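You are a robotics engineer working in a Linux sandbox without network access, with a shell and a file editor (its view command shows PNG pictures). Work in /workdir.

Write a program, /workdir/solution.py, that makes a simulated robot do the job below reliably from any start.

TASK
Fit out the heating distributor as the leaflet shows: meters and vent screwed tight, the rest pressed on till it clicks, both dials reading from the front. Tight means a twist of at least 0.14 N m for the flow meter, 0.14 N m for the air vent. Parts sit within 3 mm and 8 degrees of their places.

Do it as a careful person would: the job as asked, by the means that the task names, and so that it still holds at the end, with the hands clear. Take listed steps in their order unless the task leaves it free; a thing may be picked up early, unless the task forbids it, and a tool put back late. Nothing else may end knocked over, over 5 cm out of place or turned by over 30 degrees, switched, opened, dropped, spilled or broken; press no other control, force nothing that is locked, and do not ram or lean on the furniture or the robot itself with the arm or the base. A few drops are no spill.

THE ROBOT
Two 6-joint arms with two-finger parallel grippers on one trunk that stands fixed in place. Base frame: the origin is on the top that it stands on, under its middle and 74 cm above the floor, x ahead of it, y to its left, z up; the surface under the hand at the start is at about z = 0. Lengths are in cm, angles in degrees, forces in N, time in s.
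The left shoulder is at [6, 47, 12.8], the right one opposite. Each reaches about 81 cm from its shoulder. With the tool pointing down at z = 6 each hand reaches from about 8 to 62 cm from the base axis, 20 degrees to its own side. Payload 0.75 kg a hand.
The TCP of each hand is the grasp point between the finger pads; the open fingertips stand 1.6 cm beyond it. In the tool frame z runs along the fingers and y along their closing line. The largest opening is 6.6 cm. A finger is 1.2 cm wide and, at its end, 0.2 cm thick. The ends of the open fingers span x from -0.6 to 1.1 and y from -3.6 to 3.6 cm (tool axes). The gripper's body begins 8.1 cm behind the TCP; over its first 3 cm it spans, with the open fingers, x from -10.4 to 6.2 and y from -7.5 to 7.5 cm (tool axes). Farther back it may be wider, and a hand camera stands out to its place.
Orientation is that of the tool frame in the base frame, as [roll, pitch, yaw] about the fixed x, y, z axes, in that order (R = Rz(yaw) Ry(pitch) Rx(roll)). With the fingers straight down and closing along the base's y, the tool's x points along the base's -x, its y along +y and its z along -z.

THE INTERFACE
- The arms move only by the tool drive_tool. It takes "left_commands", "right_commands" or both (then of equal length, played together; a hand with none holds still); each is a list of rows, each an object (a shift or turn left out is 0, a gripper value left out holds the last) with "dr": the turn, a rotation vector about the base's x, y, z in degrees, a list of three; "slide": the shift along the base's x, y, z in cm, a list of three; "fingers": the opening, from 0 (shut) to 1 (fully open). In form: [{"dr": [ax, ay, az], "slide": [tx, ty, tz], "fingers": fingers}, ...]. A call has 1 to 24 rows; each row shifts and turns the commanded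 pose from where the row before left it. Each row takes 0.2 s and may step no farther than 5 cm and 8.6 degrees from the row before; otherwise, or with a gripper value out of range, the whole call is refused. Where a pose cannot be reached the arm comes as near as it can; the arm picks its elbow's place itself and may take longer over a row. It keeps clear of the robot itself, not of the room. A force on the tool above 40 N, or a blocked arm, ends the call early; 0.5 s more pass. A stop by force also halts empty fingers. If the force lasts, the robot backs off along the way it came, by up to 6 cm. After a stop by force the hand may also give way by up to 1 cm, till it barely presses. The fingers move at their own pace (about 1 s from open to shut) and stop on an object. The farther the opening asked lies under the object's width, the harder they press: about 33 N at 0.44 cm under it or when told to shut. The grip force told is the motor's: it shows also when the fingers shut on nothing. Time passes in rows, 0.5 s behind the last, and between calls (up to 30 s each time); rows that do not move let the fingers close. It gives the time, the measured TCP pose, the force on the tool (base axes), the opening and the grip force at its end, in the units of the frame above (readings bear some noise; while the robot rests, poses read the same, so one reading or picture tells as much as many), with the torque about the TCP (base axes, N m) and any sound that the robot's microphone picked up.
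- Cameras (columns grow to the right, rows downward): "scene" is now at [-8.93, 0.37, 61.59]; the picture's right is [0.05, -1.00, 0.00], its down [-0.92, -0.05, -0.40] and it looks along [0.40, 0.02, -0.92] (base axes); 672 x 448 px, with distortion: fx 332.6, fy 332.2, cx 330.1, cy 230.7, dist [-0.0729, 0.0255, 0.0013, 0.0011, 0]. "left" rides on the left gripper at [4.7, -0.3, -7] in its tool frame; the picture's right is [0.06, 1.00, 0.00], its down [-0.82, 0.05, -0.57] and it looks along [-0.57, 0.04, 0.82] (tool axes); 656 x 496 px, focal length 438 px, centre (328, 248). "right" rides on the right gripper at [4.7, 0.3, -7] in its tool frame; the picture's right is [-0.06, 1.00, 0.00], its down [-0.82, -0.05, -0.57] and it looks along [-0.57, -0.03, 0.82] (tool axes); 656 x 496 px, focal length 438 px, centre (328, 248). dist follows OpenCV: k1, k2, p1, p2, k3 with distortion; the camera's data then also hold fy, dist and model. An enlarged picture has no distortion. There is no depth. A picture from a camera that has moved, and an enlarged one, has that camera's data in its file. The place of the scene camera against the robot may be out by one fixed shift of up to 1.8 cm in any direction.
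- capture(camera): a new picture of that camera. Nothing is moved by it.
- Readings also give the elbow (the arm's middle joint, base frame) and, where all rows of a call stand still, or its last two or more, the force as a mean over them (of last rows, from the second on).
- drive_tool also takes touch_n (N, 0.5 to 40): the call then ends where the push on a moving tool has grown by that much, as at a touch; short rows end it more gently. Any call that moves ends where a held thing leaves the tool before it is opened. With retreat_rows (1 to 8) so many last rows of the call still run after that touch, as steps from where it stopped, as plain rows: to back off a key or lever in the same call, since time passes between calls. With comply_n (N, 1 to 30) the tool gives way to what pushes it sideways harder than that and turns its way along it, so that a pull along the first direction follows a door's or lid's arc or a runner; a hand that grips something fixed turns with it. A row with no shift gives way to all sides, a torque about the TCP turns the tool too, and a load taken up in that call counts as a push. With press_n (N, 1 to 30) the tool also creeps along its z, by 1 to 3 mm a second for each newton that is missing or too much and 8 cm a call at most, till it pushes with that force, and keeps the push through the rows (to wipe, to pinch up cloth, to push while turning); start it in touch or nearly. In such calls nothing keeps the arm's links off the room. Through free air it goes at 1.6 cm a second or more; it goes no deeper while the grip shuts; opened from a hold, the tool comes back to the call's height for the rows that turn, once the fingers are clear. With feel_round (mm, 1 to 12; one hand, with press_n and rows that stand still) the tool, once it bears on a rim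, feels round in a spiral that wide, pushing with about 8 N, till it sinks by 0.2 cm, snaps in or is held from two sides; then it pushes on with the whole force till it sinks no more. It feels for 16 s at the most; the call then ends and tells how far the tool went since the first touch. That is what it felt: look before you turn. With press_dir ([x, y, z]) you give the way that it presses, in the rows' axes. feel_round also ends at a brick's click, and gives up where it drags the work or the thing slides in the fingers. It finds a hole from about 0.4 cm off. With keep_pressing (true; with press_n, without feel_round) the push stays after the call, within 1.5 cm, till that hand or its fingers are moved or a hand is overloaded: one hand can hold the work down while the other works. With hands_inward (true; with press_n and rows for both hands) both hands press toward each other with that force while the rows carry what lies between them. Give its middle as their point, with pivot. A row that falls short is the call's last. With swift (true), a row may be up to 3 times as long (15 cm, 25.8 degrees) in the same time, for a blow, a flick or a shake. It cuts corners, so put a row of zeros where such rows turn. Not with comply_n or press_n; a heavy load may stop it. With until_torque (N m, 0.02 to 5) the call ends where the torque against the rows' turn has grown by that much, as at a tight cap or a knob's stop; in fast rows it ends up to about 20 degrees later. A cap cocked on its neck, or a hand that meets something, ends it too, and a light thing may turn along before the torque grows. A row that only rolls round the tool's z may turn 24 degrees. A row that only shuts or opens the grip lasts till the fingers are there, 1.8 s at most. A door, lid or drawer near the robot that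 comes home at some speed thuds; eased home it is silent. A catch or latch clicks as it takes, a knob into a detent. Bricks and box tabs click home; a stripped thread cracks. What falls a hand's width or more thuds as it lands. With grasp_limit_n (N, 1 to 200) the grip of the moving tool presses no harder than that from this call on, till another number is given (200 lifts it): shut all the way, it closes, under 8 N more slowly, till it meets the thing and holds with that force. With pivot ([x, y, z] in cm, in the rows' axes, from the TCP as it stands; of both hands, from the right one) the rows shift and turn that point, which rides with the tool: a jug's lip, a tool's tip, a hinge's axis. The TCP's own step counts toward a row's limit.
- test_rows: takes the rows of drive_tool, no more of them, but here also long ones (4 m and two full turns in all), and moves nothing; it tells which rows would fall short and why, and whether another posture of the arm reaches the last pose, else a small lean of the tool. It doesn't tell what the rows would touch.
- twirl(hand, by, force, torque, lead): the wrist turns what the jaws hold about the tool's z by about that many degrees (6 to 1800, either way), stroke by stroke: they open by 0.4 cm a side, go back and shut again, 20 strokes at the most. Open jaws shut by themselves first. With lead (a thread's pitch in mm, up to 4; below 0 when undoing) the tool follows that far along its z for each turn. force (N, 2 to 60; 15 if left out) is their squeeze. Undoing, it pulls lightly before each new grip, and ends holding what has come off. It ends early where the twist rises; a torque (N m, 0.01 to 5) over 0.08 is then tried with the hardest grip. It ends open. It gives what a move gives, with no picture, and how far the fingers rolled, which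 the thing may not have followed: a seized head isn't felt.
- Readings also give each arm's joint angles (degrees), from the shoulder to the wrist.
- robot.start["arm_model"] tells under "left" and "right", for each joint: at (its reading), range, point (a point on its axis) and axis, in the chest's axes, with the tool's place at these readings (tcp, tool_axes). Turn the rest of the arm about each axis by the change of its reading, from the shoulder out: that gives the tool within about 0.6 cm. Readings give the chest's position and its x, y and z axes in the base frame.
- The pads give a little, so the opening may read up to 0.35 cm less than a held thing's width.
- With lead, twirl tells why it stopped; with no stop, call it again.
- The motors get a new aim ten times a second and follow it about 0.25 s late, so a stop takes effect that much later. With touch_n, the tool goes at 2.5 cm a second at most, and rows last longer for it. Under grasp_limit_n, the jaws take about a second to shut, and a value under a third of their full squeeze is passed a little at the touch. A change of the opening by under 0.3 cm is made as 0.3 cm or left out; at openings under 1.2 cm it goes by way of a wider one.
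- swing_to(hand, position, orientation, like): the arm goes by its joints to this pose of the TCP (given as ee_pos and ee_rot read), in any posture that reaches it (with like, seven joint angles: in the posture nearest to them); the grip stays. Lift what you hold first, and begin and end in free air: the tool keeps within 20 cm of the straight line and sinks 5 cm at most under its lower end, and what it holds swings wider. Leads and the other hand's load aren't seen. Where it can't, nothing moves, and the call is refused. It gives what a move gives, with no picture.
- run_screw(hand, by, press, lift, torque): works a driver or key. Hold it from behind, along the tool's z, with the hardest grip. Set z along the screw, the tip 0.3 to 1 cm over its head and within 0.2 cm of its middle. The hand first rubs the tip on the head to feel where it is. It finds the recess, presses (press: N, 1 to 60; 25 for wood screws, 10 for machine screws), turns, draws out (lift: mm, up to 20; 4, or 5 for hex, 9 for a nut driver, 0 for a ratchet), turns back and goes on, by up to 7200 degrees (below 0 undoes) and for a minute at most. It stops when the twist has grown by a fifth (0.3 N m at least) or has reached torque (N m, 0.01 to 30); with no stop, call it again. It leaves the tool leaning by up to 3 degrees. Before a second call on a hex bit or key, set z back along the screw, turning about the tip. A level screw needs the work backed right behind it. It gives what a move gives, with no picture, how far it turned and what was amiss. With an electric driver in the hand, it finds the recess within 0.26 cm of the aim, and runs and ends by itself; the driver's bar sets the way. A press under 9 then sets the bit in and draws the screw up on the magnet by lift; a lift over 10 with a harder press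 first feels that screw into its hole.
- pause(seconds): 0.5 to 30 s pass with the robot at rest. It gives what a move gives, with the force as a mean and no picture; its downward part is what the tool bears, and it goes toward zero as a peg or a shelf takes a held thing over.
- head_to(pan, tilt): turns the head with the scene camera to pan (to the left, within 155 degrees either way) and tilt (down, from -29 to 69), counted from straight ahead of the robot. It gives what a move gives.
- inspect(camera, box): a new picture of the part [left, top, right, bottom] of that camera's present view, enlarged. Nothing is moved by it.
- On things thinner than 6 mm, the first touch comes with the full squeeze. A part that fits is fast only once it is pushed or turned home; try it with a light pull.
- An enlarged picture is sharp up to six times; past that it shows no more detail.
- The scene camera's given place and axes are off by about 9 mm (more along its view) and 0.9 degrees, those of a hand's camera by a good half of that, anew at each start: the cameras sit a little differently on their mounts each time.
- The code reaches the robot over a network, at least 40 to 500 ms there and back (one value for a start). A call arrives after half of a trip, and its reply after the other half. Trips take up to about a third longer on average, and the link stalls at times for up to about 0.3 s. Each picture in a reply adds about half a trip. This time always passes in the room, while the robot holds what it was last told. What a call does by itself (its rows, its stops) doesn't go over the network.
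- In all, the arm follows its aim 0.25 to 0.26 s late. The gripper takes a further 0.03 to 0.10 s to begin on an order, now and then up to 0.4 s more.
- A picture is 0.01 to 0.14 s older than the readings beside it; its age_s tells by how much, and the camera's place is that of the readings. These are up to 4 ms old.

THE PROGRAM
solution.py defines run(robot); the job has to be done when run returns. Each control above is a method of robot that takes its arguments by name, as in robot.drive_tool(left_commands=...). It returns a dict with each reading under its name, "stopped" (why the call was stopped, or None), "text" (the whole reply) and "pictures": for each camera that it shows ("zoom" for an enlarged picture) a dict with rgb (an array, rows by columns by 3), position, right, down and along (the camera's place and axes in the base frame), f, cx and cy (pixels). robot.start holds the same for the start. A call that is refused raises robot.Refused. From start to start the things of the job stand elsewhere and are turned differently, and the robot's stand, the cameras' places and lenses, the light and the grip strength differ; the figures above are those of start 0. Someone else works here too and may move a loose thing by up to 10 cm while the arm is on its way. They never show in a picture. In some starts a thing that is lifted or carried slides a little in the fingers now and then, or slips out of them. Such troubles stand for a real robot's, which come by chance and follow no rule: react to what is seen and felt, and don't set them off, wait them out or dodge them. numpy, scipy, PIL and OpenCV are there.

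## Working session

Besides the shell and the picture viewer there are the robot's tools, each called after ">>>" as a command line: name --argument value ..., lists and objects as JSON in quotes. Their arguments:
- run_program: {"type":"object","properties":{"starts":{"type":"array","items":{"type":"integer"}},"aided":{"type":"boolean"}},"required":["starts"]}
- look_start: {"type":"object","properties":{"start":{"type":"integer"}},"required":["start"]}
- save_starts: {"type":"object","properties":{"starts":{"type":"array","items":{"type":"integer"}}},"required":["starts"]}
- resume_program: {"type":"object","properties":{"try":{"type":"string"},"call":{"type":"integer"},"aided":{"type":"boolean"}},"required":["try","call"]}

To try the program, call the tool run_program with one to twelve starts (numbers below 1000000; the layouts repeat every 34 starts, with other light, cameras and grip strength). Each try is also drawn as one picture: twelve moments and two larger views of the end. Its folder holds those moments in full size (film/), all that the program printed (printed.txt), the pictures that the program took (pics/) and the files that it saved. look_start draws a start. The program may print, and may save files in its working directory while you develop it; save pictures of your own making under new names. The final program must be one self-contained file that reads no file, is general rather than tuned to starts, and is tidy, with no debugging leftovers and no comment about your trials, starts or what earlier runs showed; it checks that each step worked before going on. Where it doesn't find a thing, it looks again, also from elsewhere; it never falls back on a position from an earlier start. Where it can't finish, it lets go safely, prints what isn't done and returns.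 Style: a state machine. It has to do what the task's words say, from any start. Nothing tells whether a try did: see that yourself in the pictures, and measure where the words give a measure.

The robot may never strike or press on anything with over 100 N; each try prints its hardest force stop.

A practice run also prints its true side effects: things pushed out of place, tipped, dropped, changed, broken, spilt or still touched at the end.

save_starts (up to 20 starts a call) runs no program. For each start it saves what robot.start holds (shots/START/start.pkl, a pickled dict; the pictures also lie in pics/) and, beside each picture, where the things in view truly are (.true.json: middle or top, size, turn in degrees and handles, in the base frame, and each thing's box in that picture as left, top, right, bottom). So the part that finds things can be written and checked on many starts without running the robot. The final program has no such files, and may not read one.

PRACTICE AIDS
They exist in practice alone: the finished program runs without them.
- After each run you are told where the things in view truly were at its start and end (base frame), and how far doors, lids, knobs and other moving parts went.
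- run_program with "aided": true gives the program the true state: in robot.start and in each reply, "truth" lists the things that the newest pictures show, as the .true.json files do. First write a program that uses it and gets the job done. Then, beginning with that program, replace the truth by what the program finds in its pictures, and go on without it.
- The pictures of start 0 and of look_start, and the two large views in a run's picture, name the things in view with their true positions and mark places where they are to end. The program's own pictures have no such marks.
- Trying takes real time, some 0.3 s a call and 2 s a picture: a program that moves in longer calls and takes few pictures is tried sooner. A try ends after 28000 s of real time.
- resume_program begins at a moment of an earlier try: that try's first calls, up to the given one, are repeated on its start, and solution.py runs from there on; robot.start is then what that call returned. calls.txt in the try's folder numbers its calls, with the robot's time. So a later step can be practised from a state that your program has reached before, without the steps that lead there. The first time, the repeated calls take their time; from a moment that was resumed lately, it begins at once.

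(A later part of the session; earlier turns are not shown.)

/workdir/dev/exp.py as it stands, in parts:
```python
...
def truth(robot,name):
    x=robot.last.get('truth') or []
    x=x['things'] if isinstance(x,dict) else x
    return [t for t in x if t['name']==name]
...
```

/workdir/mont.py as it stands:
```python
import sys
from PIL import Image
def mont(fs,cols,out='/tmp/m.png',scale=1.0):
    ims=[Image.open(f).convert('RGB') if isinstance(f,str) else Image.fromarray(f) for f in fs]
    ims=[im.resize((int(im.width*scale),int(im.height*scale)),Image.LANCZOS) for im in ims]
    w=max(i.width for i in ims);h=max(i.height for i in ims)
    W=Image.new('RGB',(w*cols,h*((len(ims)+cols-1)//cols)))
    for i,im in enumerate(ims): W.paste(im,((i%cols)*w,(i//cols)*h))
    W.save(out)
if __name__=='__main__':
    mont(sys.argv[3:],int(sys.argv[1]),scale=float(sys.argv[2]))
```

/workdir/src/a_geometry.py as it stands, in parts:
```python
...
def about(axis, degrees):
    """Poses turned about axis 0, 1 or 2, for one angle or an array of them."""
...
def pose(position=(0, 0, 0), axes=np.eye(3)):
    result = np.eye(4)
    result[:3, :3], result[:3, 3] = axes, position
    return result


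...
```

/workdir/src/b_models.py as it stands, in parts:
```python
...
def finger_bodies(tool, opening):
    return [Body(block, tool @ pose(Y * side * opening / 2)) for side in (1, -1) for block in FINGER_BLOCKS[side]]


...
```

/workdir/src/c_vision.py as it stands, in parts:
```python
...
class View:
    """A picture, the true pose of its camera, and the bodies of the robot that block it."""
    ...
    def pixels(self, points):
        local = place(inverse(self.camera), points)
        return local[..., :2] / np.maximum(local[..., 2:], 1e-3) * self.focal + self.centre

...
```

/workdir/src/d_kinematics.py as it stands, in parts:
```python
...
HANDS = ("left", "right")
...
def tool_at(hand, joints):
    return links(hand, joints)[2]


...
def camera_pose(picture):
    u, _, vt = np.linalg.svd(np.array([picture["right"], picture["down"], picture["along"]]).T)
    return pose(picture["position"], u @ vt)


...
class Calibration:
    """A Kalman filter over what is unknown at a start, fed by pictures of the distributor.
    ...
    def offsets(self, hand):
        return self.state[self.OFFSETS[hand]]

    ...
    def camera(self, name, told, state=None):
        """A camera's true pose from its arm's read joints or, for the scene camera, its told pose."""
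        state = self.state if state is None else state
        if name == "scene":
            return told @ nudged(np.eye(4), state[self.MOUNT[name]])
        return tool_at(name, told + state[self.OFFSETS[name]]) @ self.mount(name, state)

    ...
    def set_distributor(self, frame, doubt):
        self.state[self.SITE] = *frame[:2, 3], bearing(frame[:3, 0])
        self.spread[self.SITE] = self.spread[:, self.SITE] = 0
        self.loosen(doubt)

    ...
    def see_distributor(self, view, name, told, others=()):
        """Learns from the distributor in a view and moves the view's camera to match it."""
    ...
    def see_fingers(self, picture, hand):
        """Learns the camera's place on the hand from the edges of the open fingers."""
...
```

View /tmp/m.png

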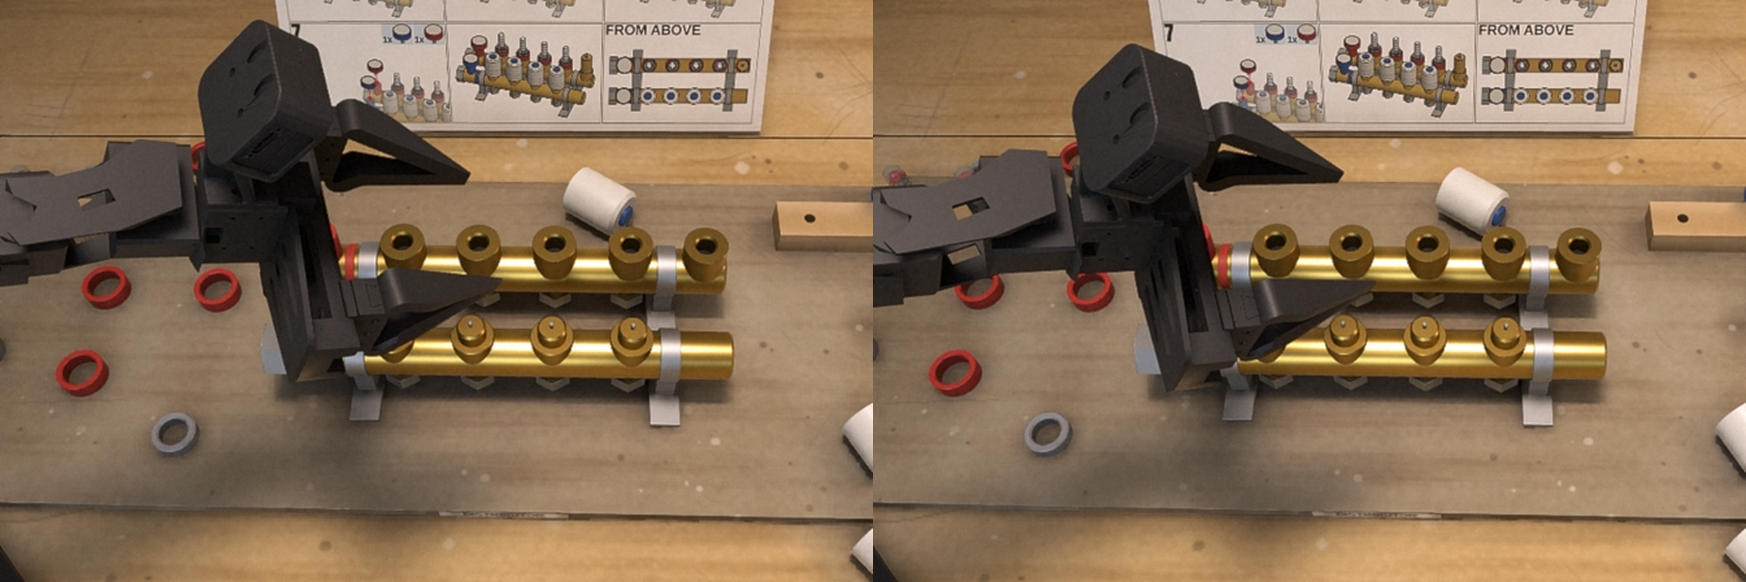

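>>> run_program --starts '[0,2,3,4,6,7,9,11,13,14,15,16]' --aided true

```text
start 0: the program ran to its end; ended at 41 s after 40 calls; force stops 0; side effects: none; picture: runs/014_start0/film.png
truly, at the start (base frame, cm): heating distributor middle [30.1, 6.0, 5.5], turned -91.0 degrees; flow meter middle [41.0, 43.7, 4.8], turned -91.0 degrees; flow meter middle [41.0, 38.1, 4.8], turned -91.0 degrees; flow meter middle [40.9, 32.5, 4.8], turned -91.0 degrees; flow meter middle [41.8, 23.5, 2.4], turned -156.0 degrees; air vent middle [40.2, -32.0, 5.2], turned -91.0 degrees; lock collar middle [34.2, 28.8, 1.9], turned -91.0 degrees; lock collar middle [34.4, 37.7, 1.9], turned -168.0 degrees; lock collar middle [48.7, 33.0, 0.7], turned -121.0 degrees; lock collar middle [26.7, 37.5, 1.9], turned 94.0 degrees; adaptor ring middle [46.0, 40.2, 1.8], turned -30.0 degrees; adaptor ring middle [28.6, 45.9, 1.8], turned -29.0 degrees; adaptor ring middle [22.8, 45.6, 1.8], turned 105.0 degrees; adaptor ring middle [21.8, 29.4, 1.8], turned -26.0 degrees; actuator head middle [42.0, -1.6, 3.2], turned 43.0 degrees; actuator head middle [31.1, -26.1, 3.2], turned -117.0 degrees
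truly, at the end (base frame, cm): heating distributor middle [30.1, 6.0, 5.5], turned -91.0 degrees; flow meter middle [41.0, 43.7, 4.8], turned -91.0 degrees; flow meter middle [41.0, 38.1, 4.8], turned -91.0 degrees; flow meter middle [40.9, 32.5, 4.8], turned -91.0 degrees; flow meter middle [41.8, 23.5, 2.4], turned -156.0 degrees; air vent middle [40.2, -32.0, 5.2], turned -91.0 degrees; lock collar middle [34.2, 28.8, 1.9], turned -91.0 degrees; lock collar middle [34.4, 37.7, 1.9], turned -168.0 degrees; lock collar middle [48.7, 33.0, 0.7], turned -121.0 degrees; lock collar middle [26.7, 37.5, 1.9], turned 94.0 degrees; adaptor ring middle [46.0, 40.2, 1.8], turned -30.0 degrees; adaptor ring middle [28.6, 45.9, 1.8], turned -29.0 degrees; adaptor ring middle [22.8, 45.6, 1.8], turned 105.0 degrees; adaptor ring middle [21.8, 29.4, 1.8], turned -26.0 degrees; actuator head middle [42.0, -1.6, 3.2], turned 43.0 degrees; actuator head middle [31.1, -26.1, 3.2], turned -117.0 degrees

start 2: the program ran to its end; ended at 41 s after 40 calls; force stops 0; side effects: none; picture: runs/014_start2/film.png
truly, at the start (base frame, cm): heating distributor middle [31.5, -4.4, 5.5], turned -90.0 degrees; flow meter middle [42.2, 40.0, 1.2], turned 115.0 degrees; flow meter middle [42.0, 27.9, 4.8], turned -90.0 degrees; flow meter middle [42.0, 22.3, 4.8], turned -90.0 degrees; flow meter middle [42.1, 12.1, 2.4], turned -74.0 degrees; air vent middle [42.0, -42.2, 5.2], turned -90.0 degrees; lock collar middle [35.3, 18.5, 1.9], turned -90.0 degrees; lock collar middle [47.9, 30.7, 1.6], turned -119.0 degrees; lock collar middle [35.3, 34.6, 1.9], turned 57.0 degrees; lock collar middle [28.7, 18.5, 1.9], turned -90.0 degrees; adaptor ring middle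 [49.3, 21.4, 0.6], turned -162.0 degrees; adaptor ring middle [34.1, 28.0, 1.8], turned 167.0 degrees; adaptor ring middle [16.7, 24.4, 1.3], turned -88.0 degrees; adaptor ring middle [21.6, 34.8, 1.8], turned -13.0 degrees; actuator head middle [43.0, -8.0, 3.2], turned 27.0 degrees; actuator head middle [33.7, -42.0, 3.2], turned 21.0 degrees
truly, at the end (base frame, cm): heating distributor middle [31.5, -4.4, 5.5], turned -90.0 degrees; flow meter middle [42.2, 40.0, 1.2], turned 115.0 degrees; flow meter middle [42.0, 27.9, 4.8], turned -90.0 degrees; flow meter middle [42.0, 22.3, 4.8], turned -90.0 degrees; flow meter middle [42.1, 12.1, 2.4], turned -74.0 degrees; air vent middle [42.0, -42.2, 5.2], turned -90.0 degrees; lock collar middle [35.3, 18.5, 1.9], turned -90.0 degrees; lock collar middle [47.9, 30.7, 1.6], turned -119.0 degrees; lock collar middle [35.3, 34.6, 1.9], turned 57.0 degrees; lock collar middle [28.7, 18.5, 1.9], turned -90.0 degrees; adaptor ring middle [49.3, 21.4, 0.6], turned -162.0 degrees; adaptor ring middle [34.1, 28.0, 1.8], turned 167.0 degrees; adaptor ring middle [16.7, 24.4, 1.3], turned -88.0 degrees; adaptor ring middle [21.6, 34.8, 1.8], turned -13.0 degrees; actuator head middle [43.0, -8.0, 3.2], turned 27.0 degrees; actuator head middle [33.7, -42.0, 3.2], turned 21.0 degrees

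start 3: the program ran to its end; ended at 54 s after 40 calls; force stops 0; side effects: none; picture: runs/014_start3/film.png
truly, at the start (base frame, cm): heating distributor middle [31.5, -5.4, 5.5], turned -90.0 degrees; flow meter middle [41.9, 32.5, 4.8], turned -90.0 degrees; flow meter middle [41.9, 26.9, 4.8], turned -90.0 degrees; flow meter middle [41.9, 21.3, 4.8], turned -90.0 degrees; flow meter middle [41.9, 15.7, 4.8], turned -90.0 degrees; air vent middle [42.0, -43.2, 5.2], turned -90.0 degrees; lock collar middle [27.3, 23.0, 1.9], turned -62.0 degrees; lock collar middle [47.9, 30.2, 1.5], turned -179.0 degrees; lock collar middle [47.0, 17.6, 1.9], turned -68.0 degrees; lock collar middle [37.1, 32.0, 1.9], turned 30.0 degrees; adaptor ring middle [34.0, 26.1, 1.8], turned 27.0 degrees; adaptor ring middle [27.6, 30.1, 1.8], turned 5.0 degrees; adaptor ring middle [18.3, 19.2, 1.8], turned -173.0 degrees; adaptor ring middle [18.8, 33.2, 1.8], turned 96.0 degrees; actuator head middle [46.1, -16.2, 3.2], turned -76.0 degrees; actuator head middle [30.8, -42.7, 3.2], turned 99.0 degrees
truly, at the end (base frame, cm): heating distributor middle [31.5, -5.4, 5.5], turned -90.0 degrees; flow meter middle [41.9, 32.5, 4.8], turned -90.0 degrees; flow meter middle [41.9, 26.9, 4.8], turned -90.0 degrees; flow meter middle [41.9, 21.3, 4.8], turned -90.0 degrees; flow meter middle [41.9, 15.7, 4.8], turned -90.0 degrees; air vent middle [42.0, -43.2, 5.2], turned -90.0 degrees; lock collar middle [27.3, 23.0, 1.9], turned -62.0 degrees; lock collar middle [47.9, 30.2, 1.5], turned -179.0 degrees; lock collar middle [47.0, 17.6, 1.9], turned -68.0 degrees; lock collar middle [37.1, 32.0, 1.9], turned 30.0 degrees; adaptor ring middle [34.0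, 26.1, 1.8], turned 27.0 degrees; adaptor ring middle [27.6, 30.1, 1.8], turned 5.0 degrees; adaptor ring middle [18.3, 19.2, 1.8], turned -173.0 degrees; adaptor ring middle [18.8, 33.2, 1.8], turned 96.0 degrees; actuator head middle [46.1, -16.2, 3.2], turned -76.0 degrees; actuator head middle [30.8, -42.7, 3.2], turned 99.0 degrees

start 4: the program ran to its end; ended at 39 s after 40 calls; force stops 0; side effects: none; picture: runs/014_start4/film.png
truly, at the start (base frame, cm): heating distributor middle [32.3, 5.9, 5.5], turned 139.0 degrees; flow meter middle [42.0, 43.5, 4.8], turned -90.0 degrees; flow meter middle [42.0, 37.9, 4.8], turned -90.0 degrees; flow meter middle [42.0, 32.3, 4.8], turned -90.0 degrees; flow meter middle [42.0, 26.7, 4.8], turned -90.0 degrees; air vent middle [42.0, -32.2, 5.2], turned -90.0 degrees; lock collar middle [48.0, 45.7, 1.5], turned -178.0 degrees; lock collar middle [35.3, 35.3, 1.9], turned -90.0 degrees; lock collar middle [29.6, 42.2, 1.9], turned 69.0 degrees; lock collar middle [48.1, 35.6, 1.4], turned 41.0 degrees; adaptor ring middle [28.7, 35.3, 1.8], turned -90.0 degrees; adaptor ring middle [33.5, 27.9, 1.8], turned 83.0 degrees; adaptor ring middle [23.0, 36.2, 1.8], turned -121.0 degrees; adaptor ring middle [3.9, 28.9, 0.6], turned -14.0 degrees; actuator head middle [51.6, -17.5, 2.0], turned 25.0 degrees; actuator head middle [51.1, -23.0, 2.0], turned 59.0 degrees
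truly, at the end (base frame, cm): heating distributor middle [32.3, 5.9, 5.5], turned 139.0 degrees; flow meter middle [42.0, 43.5, 4.8], turned -90.0 degrees; flow meter middle [42.0, 37.9, 4.8], turned -90.0 degrees; flow meter middle [42.0, 32.3, 4.8], turned -90.0 degrees; flow meter middle [42.0, 26.7, 4.8], turned -90.0 degrees; air vent middle [42.0, -32.2, 5.2], turned -90.0 degrees; lock collar middle [48.0, 45.7, 1.5], turned -178.0 degrees; lock collar middle [35.3, 35.3, 1.9], turned -90.0 degrees; lock collar middle [29.6, 42.2, 1.9], turned 69.0 degrees; lock collar middle [48.1, 35.6, 1.4], turned 41.0 degrees; adaptor ring middle [28.7, 35.3, 1.8], turned -90.0 degrees; adaptor ring middle [33.5, 27.9, 1.8], turned 83.0 degrees; adaptor ring middle [23.0, 36.2, 1.8], turned -121.0 degrees; adaptor ring middle [3.9, 28.9, 0.6], turned -14.0 degrees; actuator head middle [51.6, -17.5, 2.0], turned 25.0 degrees; actuator head middle [51.1, -23.0, 2.0], turned 59.0 degrees

start 6: the program ran to its end; ended at 53 s after 40 calls; force stops 0; side effects: none; picture: runs/014_start6/film.png
truly, at the start (base frame, cm): heating distributor middle [38.8, -5.7, 5.5], turned 99.0 degrees; flow meter middle [42.2, 40.7, 1.2], turned 88.0 degrees; flow meter middle [42.0, 27.9, 4.8], turned -90.0 degrees; flow meter middle [42.0, 22.3, 4.8], turned -90.0 degrees; flow meter middle [42.0, 16.7, 4.8], turned -90.0 degrees; air vent middle [42.0, -42.2, 5.2], turned -90.0 degrees; lock collar middle [37.7, 24.3, 1.9], turned 180.0 degrees; lock collar middle [48.0, 33.9, 1.5], turned -80.0 degrees; lock collar middle [29.4, 28.5, 1.9], turned -112.0 degrees; lock collar middle [48.2, 18.7, 1.4], turned 98.0 degrees; adaptor ring middle [33.4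, 18.4, 1.8], turned -140.0 degrees; adaptor ring middle [28.3, 35.1, 1.8], turned -99.0 degrees; adaptor ring middle [13.4, 22.3, 0.6], turned 151.0 degrees; adaptor ring middle [19.2, 35.6, 1.8], turned 30.0 degrees; actuator head middle [34.0, -27.5, 3.8], turned -90.0 degrees; actuator head middle [49.8, -40.6, 2.0], turned 102.0 degrees
truly, at the end (base frame, cm): heating distributor middle [38.8, -5.7, 5.5], turned 99.0 degrees; flow meter middle [42.2, 40.7, 1.2], turned 88.0 degrees; flow meter middle [42.0, 27.9, 4.8], turned -90.0 degrees; flow meter middle [42.0, 22.3, 4.8], turned -90.0 degrees; flow meter middle [42.0, 16.7, 4.8], turned -90.0 degrees; air vent middle [42.0, -42.2, 5.2], turned -90.0 degrees; lock collar middle [37.7, 24.3, 1.9], turned 180.0 degrees; lock collar middle [48.0, 33.9, 1.5], turned -80.0 degrees; lock collar middle [29.4, 28.5, 1.9], turned -112.0 degrees; lock collar middle [48.2, 18.7, 1.4], turned 98.0 degrees; adaptor ring middle [33.4, 18.4, 1.8], turned -140.0 degrees; adaptor ring middle [28.3, 35.1, 1.8], turned -99.0 degrees; adaptor ring middle [13.4, 22.3, 0.6], turned 151.0 degrees; adaptor ring middle [19.2, 35.6, 1.8], turned 30.0 degrees; actuator head middle [34.0, -27.5, 3.8], turned -90.0 degrees; actuator head middle [49.8, -40.6, 2.0], turned 102.0 degrees

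start 7: the program ran to its end; ended at 55 s after 40 calls; force stops 0; side effects: none; picture: runs/014_start7/film.png
truly, at the start (base frame, cm): heating distributor middle [33.2, -6.0, 5.5], turned -14.0 degrees; flow meter middle [42.0, 33.5, 4.8], turned -90.0 degrees; flow meter middle [42.0, 27.9, 4.8], turned -90.0 degrees; flow meter middle [42.0, 22.3, 4.8], turned -90.0 degrees; flow meter middle [41.9, 10.7, 2.4], turned -6.0 degrees; air vent middle [42.0, -42.2, 5.2], turned -90.0 degrees; lock collar middle [35.3, 18.5, 1.9], turned -90.0 degrees; lock collar middle [37.2, 27.8, 1.9], turned 54.0 degrees; lock collar middle [46.5, 24.2, 1.9], turned 90.0 degrees; lock collar middle [27.8, 14.7, 1.9], turned -122.0 degrees; adaptor ring middle [28.1, 28.2, 1.8], turned 133.0 degrees; adaptor ring middle [31.6, 35.6, 1.8], turned -152.0 degrees; adaptor ring middle [13.1, 24.8, 0.6], turned 119.0 degrees; adaptor ring middle [20.6, 28.7, 1.8], turned -17.0 degrees; actuator head middle [29.9, -24.3, 3.2], turned 5.0 degrees; actuator head middle [35.9, -37.6, 3.2], turned -3.0 degrees
truly, at the end (base frame, cm): heating distributor middle [33.2, -6.0, 5.5], turned -14.0 degrees; flow meter middle [42.0, 33.5, 4.8], turned -90.0 degrees; flow meter middle [42.0, 27.9, 4.8], turned -90.0 degrees; flow meter middle [42.0, 22.3, 4.8], turned -90.0 degrees; flow meter middle [41.9, 10.7, 2.4], turned -6.0 degrees; air vent middle [42.0, -42.2, 5.2], turned -90.0 degrees; lock collar middle [35.3, 18.5, 1.9], turned -90.0 degrees; lock collar middle [37.2, 27.8, 1.9], turned 54.0 degrees; lock collar middle [46.5, 24.2, 1.9], turned 90.0 degrees; lock collar middle [27.8, 14.7, 1.9], turned -122.0 degrees; adaptor ring middle [28.1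, 28.2, 1.8], turned 133.0 degrees; adaptor ring middle [31.6, 35.6, 1.8], turned -152.0 degrees; adaptor ring middle [13.1, 24.8, 0.6], turned 119.0 degrees; adaptor ring middle [20.6, 28.7, 1.8], turned -17.0 degrees; actuator head middle [29.9, -24.3, 3.2], turned 5.0 degrees; actuator head middle [35.9, -37.6, 3.2], turned -3.0 degrees

start 9: the program ran to its end; ended at 59 s after 40 calls; force stops 0; side effects: none; picture: runs/014_start9/film.png
truly, at the start (base frame, cm): heating distributor middle [31.5, -4.4, 5.5], turned -90.0 degrees; flow meter middle [42.0, 33.5, 4.8], turned -90.0 degrees; flow meter middle [42.0, 27.9, 4.8], turned -90.0 degrees; flow meter middle [42.0, 22.3, 4.8], turned -90.0 degrees; flow meter middle [42.0, 16.7, 4.8], turned -90.0 degrees; air vent middle [42.0, -42.2, 5.2], turned -90.0 degrees; lock collar middle [36.2, 20.0, 1.9], turned 20.0 degrees; lock collar middle [48.1, 19.1, 1.4], turned 62.0 degrees; lock collar middle [32.0, 26.9, 1.9], turned 59.0 degrees; lock collar middle [28.7, 18.5, 1.9], turned -90.0 degrees; adaptor ring middle [34.0, 40.0, 0.6], turned -160.0 degrees; adaptor ring middle [28.7, 32.1, 1.8], turned -90.0 degrees; adaptor ring middle [15.7, 24.3, 0.6], turned 100.0 degrees; adaptor ring middle [22.9, 29.5, 1.8], turned 165.0 degrees; actuator head middle [43.8, -4.4, 3.2], turned -33.0 degrees; actuator head middle [35.1, -36.6, 3.2], turned -139.0 degrees
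truly, at the end (base frame, cm): heating distributor middle [31.5, -4.4, 5.5], turned -90.0 degrees; flow meter middle [42.0, 33.5, 4.8], turned -90.0 degrees; flow meter middle [42.0, 27.9, 4.8], turned -90.0 degrees; flow meter middle [42.0, 22.3, 4.8], turned -90.0 degrees; flow meter middle [42.0, 16.7, 4.8], turned -90.0 degrees; air vent middle [42.0, -42.2, 5.2], turned -90.0 degrees; lock collar middle [36.2, 20.0, 1.9], turned 20.0 degrees; lock collar middle [48.1, 19.1, 1.4], turned 62.0 degrees; lock collar middle [32.0, 26.9, 1.9], turned 59.0 degrees; lock collar middle [28.7, 18.5, 1.9], turned -90.0 degrees; adaptor ring middle [34.0, 40.0, 0.6], turned -160.0 degrees; adaptor ring middle [28.7, 32.1, 1.8], turned -90.0 degrees; adaptor ring middle [15.7, 24.3, 0.6], turned 100.0 degrees; adaptor ring middle [22.9, 29.5, 1.8], turned 165.0 degrees; actuator head middle [43.8, -4.4, 3.2], turned -33.0 degrees; actuator head middle [35.1, -36.6, 3.2], turned -139.0 degrees

start 11: the program ran to its end; ended at 45 s after 40 calls; force stops 0; side effects: none; picture: runs/014_start11/film.png
truly, at the start (base frame, cm): heating distributor middle [31.5, -4.4, 5.5], turned -90.0 degrees; flow meter middle [42.0, 33.5, 4.8], turned -90.0 degrees; flow meter middle [42.0, 27.9, 4.8], turned -90.0 degrees; flow meter middle [42.0, 22.3, 4.8], turned -90.0 degrees; flow meter middle [43.2, 5.5, 2.4], turned 178.0 degrees; air vent middle [42.0, -42.2, 5.2], turned -90.0 degrees; lock collar middle [34.0, 19.0, 1.9], turned 174.0 degrees; lock collar middle [46.5, 30.4, 1.9], turned 10.0 degrees; lock collar middle [31.4, 31.4, 1.9], turned -98.0 degrees; lock collar middle [28.7, 18.5, 1.9], turned -90.0 degrees; adaptor ring middle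 [26.1, 27.8, 1.8], turned -151.0 degrees; adaptor ring middle [48.1, 35.7, 1.3], turned -7.0 degrees; adaptor ring middle [16.8, 32.4, 1.3], turned 47.0 degrees; adaptor ring middle [18.1, 21.7, 1.8], turned -1.0 degrees; actuator head middle [46.8, -26.3, 3.2], turned -63.0 degrees; actuator head middle [30.7, -31.7, 3.2], turned 159.0 degrees
truly, at the end (base frame, cm): heating distributor middle [31.5, -4.4, 5.5], turned -90.0 degrees; flow meter middle [42.0, 33.5, 4.8], turned -90.0 degrees; flow meter middle [42.0, 27.9, 4.8], turned -90.0 degrees; flow meter middle [42.0, 22.3, 4.8], turned -90.0 degrees; flow meter middle [43.2, 5.5, 2.4], turned 178.0 degrees; air vent middle [42.0, -42.2, 5.2], turned -90.0 degrees; lock collar middle [34.0, 19.0, 1.9], turned 174.0 degrees; lock collar middle [46.5, 30.4, 1.9], turned 10.0 degrees; lock collar middle [31.4, 31.4, 1.9], turned -98.0 degrees; lock collar middle [28.7, 18.5, 1.9], turned -90.0 degrees; adaptor ring middle [26.1, 27.8, 1.8], turned -151.0 degrees; adaptor ring middle [48.1, 35.7, 1.3], turned -7.0 degrees; adaptor ring middle [16.8, 32.4, 1.3], turned 47.0 degrees; adaptor ring middle [18.1, 21.7, 1.8], turned -1.0 degrees; actuator head middle [46.8, -26.3, 3.2], turned -63.0 degrees; actuator head middle [30.7, -31.7, 3.2], turned 159.0 degrees

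start 13: the program ran to its end; ended at 61 s after 40 calls; force stops 0; side effects: none; picture: runs/014_start13/film.png
truly, at the start (base frame, cm): heating distributor middle [31.5, -4.4, 5.5], turned -90.0 degrees; flow meter middle [42.0, 33.5, 4.8], turned -90.0 degrees; flow meter middle [42.0, 27.9, 4.8], turned -90.0 degrees; flow meter middle [42.0, 22.3, 4.8], turned -90.0 degrees; flow meter middle [42.0, 16.7, 4.8], turned -90.0 degrees; air vent middle [42.0, -42.2, 5.2], turned -90.0 degrees; lock collar middle [48.1, 21.2, 1.4], turned 123.0 degrees; lock collar middle [48.3, 31.5, 1.4], turned 44.0 degrees; lock collar middle [35.8, 20.8, 1.9], turned 2.0 degrees; lock collar middle [28.2, 24.0, 1.9], turned 43.0 degrees; adaptor ring middle [30.1, 31.8, 1.8], turned -100.0 degrees; adaptor ring middle [35.9, 27.1, 1.8], turned -24.0 degrees; adaptor ring middle [20.1, 19.6, 1.8], turned -15.0 degrees; adaptor ring middle [23.8, 33.5, 1.8], turned -113.0 degrees; actuator head middle [45.2, -19.1, 3.2], turned 44.0 degrees; actuator head middle [35.8, -38.0, 3.2], turned -178.0 degrees
truly, at the end (base frame, cm): heating distributor middle [31.5, -4.4, 5.5], turned -90.0 degrees; flow meter middle [42.0, 33.5, 4.8], turned -90.0 degrees; flow meter middle [42.0, 27.9, 4.8], turned -90.0 degrees; flow meter middle [42.0, 22.3, 4.8], turned -90.0 degrees; flow meter middle [42.0, 16.7, 4.8], turned -90.0 degrees; air vent middle [42.0, -42.2, 5.2], turned -90.0 degrees; lock collar middle [48.1, 21.2, 1.4], turned 123.0 degrees; lock collar middle [48.3, 31.5, 1.4], turned 44.0 degrees; lock collar middle [35.8, 20.8, 1.9], turned 2.0 degrees; lock collar middle [28.2, 24.0, 1.9], turned 43.0 degrees; adaptor ring middle [30.1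, 31.8, 1.8], turned -100.0 degrees; adaptor ring middle [35.9, 27.1, 1.8], turned -24.0 degrees; adaptor ring middle [20.1, 19.6, 1.8], turned -15.0 degrees; adaptor ring middle [23.8, 33.5, 1.8], turned -113.0 degrees; actuator head middle [45.2, -19.1, 3.2], turned 44.0 degrees; actuator head middle [35.8, -38.0, 3.2], turned -178.0 degrees

start 14: the program ran to its end; ended at 54 s after 40 calls; force stops 0; side effects: none; picture: runs/014_start14/film.png
truly, at the start (base frame, cm): heating distributor middle [31.5, -4.4, 5.5], turned -90.0 degrees; flow meter middle [38.8, 43.0, 1.2], turned -74.0 degrees; flow meter middle [42.0, 27.9, 4.8], turned -90.0 degrees; flow meter middle [42.0, 22.3, 4.8], turned -90.0 degrees; flow meter middle [42.0, 13.1, 2.4], turned 66.0 degrees; air vent middle [42.0, -42.2, 5.2], turned -90.0 degrees; lock collar middle [34.3, 19.4, 1.9], turned 151.0 degrees; lock collar middle [48.0, 18.5, 1.5], turned 43.0 degrees; lock collar middle [27.0, 33.8, 1.9], turned -45.0 degrees; lock collar middle [28.7, 18.5, 1.9], turned -90.0 degrees; adaptor ring middle [27.2, 27.8, 1.8], turned -111.0 degrees; adaptor ring middle [47.9, 25.6, 1.4], turned 113.0 degrees; adaptor ring middle [12.4, 21.2, 0.6], turned 133.0 degrees; adaptor ring middle [20.4, 30.4, 1.8], turned -127.0 degrees; actuator head middle [45.2, -8.7, 3.2], turned -6.0 degrees; actuator head middle [35.5, -43.7, 3.2], turned 150.0 degrees
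truly, at the end (base frame, cm): heating distributor middle [31.5, -4.4, 5.5], turned -90.0 degrees; flow meter middle [38.8, 43.0, 1.2], turned -74.0 degrees; flow meter middle [42.0, 27.9, 4.8], turned -90.0 degrees; flow meter middle [42.0, 22.3, 4.8], turned -90.0 degrees; flow meter middle [42.0, 13.1, 2.4], turned 66.0 degrees; air vent middle [42.0, -42.2, 5.2], turned -90.0 degrees; lock collar middle [34.3, 19.4, 1.9], turned 151.0 degrees; lock collar middle [48.0, 18.5, 1.5], turned 43.0 degrees; lock collar middle [27.0, 33.8, 1.9], turned -45.0 degrees; lock collar middle [28.7, 18.5, 1.9], turned -90.0 degrees; adaptor ring middle [27.2, 27.8, 1.8], turned -111.0 degrees; adaptor ring middle [47.9, 25.6, 1.4], turned 113.0 degrees; adaptor ring middle [12.4, 21.2, 0.6], turned 133.0 degrees; adaptor ring middle [20.4, 30.4, 1.8], turned -127.0 degrees; actuator head middle [45.2, -8.7, 3.2], turned -6.0 degrees; actuator head middle [35.5, -43.7, 3.2], turned 150.0 degrees

start 15: the program ran to its end; ended at 44 s after 40 calls; force stops 0; side effects: none; picture: runs/014_start15/film.png
truly, at the start (base frame, cm): heating distributor middle [31.5, -4.4, 5.5], turned -90.0 degrees; flow meter middle [42.0, 33.5, 4.8], turned -90.0 degrees; flow meter middle [42.0, 27.9, 4.8], turned -90.0 degrees; flow meter middle [42.0, 22.3, 4.8], turned -90.0 degrees; flow meter middle [43.4, 12.3, 2.4], turned -33.0 degrees; air vent middle [42.0, -42.2, 5.2], turned -90.0 degrees; lock collar middle [34.7, 21.1, 1.9], turned 119.0 degrees; lock collar middle [48.0, 31.4, 1.5], turned 21.0 degrees; lock collar middle [29.9, 31.0, 1.9], turned -64.0 degrees; lock collar middle [28.7, 20.3, 1.9], turned -120.0 degrees; adaptor ring middle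 [28.7, 25.3, 1.8], turned -90.0 degrees; adaptor ring middle [47.9, 23.5, 1.4], turned 44.0 degrees; adaptor ring middle [18.2, 31.6, 1.8], turned 6.0 degrees; adaptor ring middle [2.7, 21.8, 0.6], turned -113.0 degrees; actuator head middle [43.1, -12.4, 3.2], turned 143.0 degrees; actuator head middle [36.5, -43.7, 3.2], turned 136.0 degrees
truly, at the end (base frame, cm): heating distributor middle [31.5, -4.4, 5.5], turned -90.0 degrees; flow meter middle [42.0, 33.5, 4.8], turned -90.0 degrees; flow meter middle [42.0, 27.9, 4.8], turned -90.0 degrees; flow meter middle [42.0, 22.3, 4.8], turned -90.0 degrees; flow meter middle [43.4, 12.3, 2.4], turned -33.0 degrees; air vent middle [42.0, -42.2, 5.2], turned -90.0 degrees; lock collar middle [34.7, 21.1, 1.9], turned 119.0 degrees; lock collar middle [48.0, 31.4, 1.5], turned 21.0 degrees; lock collar middle [29.9, 31.0, 1.9], turned -64.0 degrees; lock collar middle [28.7, 20.3, 1.9], turned -120.0 degrees; adaptor ring middle [28.7, 25.3, 1.8], turned -90.0 degrees; adaptor ring middle [47.9, 23.5, 1.4], turned 44.0 degrees; adaptor ring middle [18.2, 31.6, 1.8], turned 6.0 degrees; adaptor ring middle [2.7, 21.8, 0.6], turned -113.0 degrees; actuator head middle [43.1, -12.4, 3.2], turned 143.0 degrees; actuator head middle [36.5, -43.7, 3.2], turned 136.0 degrees

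start 16: the program ran to its end; ended at 59 s after 40 calls; force stops 0; side effects: none; picture: runs/014_start16/film.png
truly, at the start (base frame, cm): heating distributor middle [31.5, -4.4, 5.5], turned -90.0 degrees; flow meter middle [42.2, 40.6, 1.7], turned -27.0 degrees; flow meter middle [42.0, 27.9, 4.8], turned -90.0 degrees; flow meter middle [42.0, 22.3, 4.8], turned -90.0 degrees; flow meter middle [42.0, 16.7, 4.8], turned -90.0 degrees; air vent middle [42.0, -42.2, 5.2], turned -90.0 degrees; lock collar middle [36.4, 22.1, 1.9], turned 10.0 degrees; lock collar middle [48.0, 21.3, 1.5], turned 114.0 degrees; lock collar middle [47.8, 31.7, 1.6], turned -27.0 degrees; lock collar middle [33.8, 29.8, 1.9], turned 153.0 degrees; adaptor ring middle [28.7, 25.3, 1.8], turned -90.0 degrees; adaptor ring middle [28.7, 19.7, 1.8], turned -2.0 degrees; adaptor ring middle [11.7, 21.1, 0.6], turned -32.0 degrees; adaptor ring middle [17.8, 33.9, 1.8], turned 9.0 degrees; actuator head middle [45.9, -18.9, 3.2], turned 35.0 degrees; actuator head middle [32.3, -36.7, 3.2], turned -170.0 degrees
truly, at the end (base frame, cm): heating distributor middle [31.5, -4.4, 5.5], turned -90.0 degrees; flow meter middle [42.2, 40.6, 1.7], turned -27.0 degrees; flow meter middle [42.0, 27.9, 4.8], turned -90.0 degrees; flow meter middle [42.0, 22.3, 4.8], turned -90.0 degrees; flow meter middle [42.0, 16.7, 4.8], turned -90.0 degrees; air vent middle [42.0, -42.2, 5.2], turned -90.0 degrees; lock collar middle [36.4, 22.1, 1.9], turned 10.0 degrees; lock collar middle [48.0, 21.3, 1.5], turned 114.0 degrees; lock collar middle [47.8, 31.7, 1.6], turned -27.0 degrees; lock collar middle [33.8, 29.8, 1.9], turned 153.0 degrees; adaptor ring middle [28.7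, 25.3, 1.8], turned -90.0 degrees; adaptor ring middle [28.7, 19.7, 1.8], turned -2.0 degrees; adaptor ring middle [11.7, 21.1, 0.6], turned -32.0 degrees; adaptor ring middle [17.8, 33.9, 1.8], turned 9.0 degrees; actuator head middle [45.9, -18.9, 3.2], turned 35.0 degrees; actuator head middle [32.3, -36.7, 3.2], turned -170.0 degrees
```

```bash
cd /workdir && export OMP_NUM_THREADS=1
cat > dev/ds.py <<'E'
from lib import *
STARTS=[0,2,3,4,6,7,9,11,13,14,15,16]
def load(s):
    d=pickle.load(open(f'/workdir/runs/014_start{s}/data.pkl','rb')); d['start']=pickle.load(open(f'/workdir/shots/{s}/start.pkl','rb')); return d
def mosaic(tiles):
    rgb=np.vstack([np.hstack([t['rgb'] for t in tiles[k:k+3]]) for k in (0,3)]); return dict(tiles[0],rgb=rgb)
def calibrated(s):
    d=load(s); cal=Calibration(d['start']); D=[t for t in d['truth'] if t['name']=='heating distributor'][0]
    for h in HANDS: cal.see_fingers(d['start']['pictures'][h],h)
    cal.set_distributor(pose([*D['centre'][:2],0])@about(2,D['yaw']),0.03); cal.spread[32,32]=0.3**2
    sc=mosaic(d['scene']); told=camera_pose(sc); sup=[]
    mk=lambda p:View(p,cal.camera(p['hand'],p['read']),finger_bodies(tool_at(p['hand'],p['read']+cal.offsets(p['hand'])),p['w']))
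    for p in d['hand']:
        f=cal.see_distributor(mk(p),p['hand'],p['read']); sup.append(f and round(f.support,2))
    v=View(sc,cal.camera('scene',told)); f=cal.see_distributor(v,'scene',told); sup.append(f and round(f.support,2))
    return d,cal,v,[mk(p) for p in d['hand']],sup
def topdown(v,z,x0=0,x1=65,y0=-62,y1=62,k=12):
    xs,ys=np.arange(x1,x0,-1/k),np.arange(y1,y0,-1/k); G=np.stack(np.broadcast_arrays(xs[:,None],ys[None],z),-1)
    return cv2.remap(v.rgb,v.pixels(G).astype(np.float32),None,cv2.INTER_LINEAR)
if __name__=='__main__':
    for s in (7,13):
        d,cal,v,hv,sup=calibrated(s); print(sup,[(t['rgb'].shape,t['f'],t['cx'],t['cy']) for t in d['scene']] if s==7 else '')
        if s==13: mont([v.rgb,topdown(v,1.2,k=15)],1,scale=0.9)
E
cd dev && python3 ds.py
```

```text
[np.float64(0.81), np.float64(0.79), np.float64(0.83), np.float64(0.83), None, np.float64(0.78), None, np.float64(0.84), np.float64(0.83), np.float64(0.81), np.float64(0.83), None, None, None, np.float64(0.77)] [((448, 672, 3), 868.6, 967.9, 476.7), ((448, 672, 3), 914.8, 318.7, 482.1), ((448, 672, 3), 877.8, -332.6, 478.1), ((448, 672, 3), 871.8, 969.0, 41.2), ((448, 672, 3), 923.6, 318.5, 35.3), ((448, 672, 3), 879.1, -333.1, 40.8)]
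[np.float64(0.73), np.float64(0.73), np.float64(0.72), np.float64(0.75), None, np.float64(0.72), None, np.float64(0.81), np.float64(0.77), np.float64(0.77), np.float64(0.72), None, None, None, np.float64(0.75)] 
```

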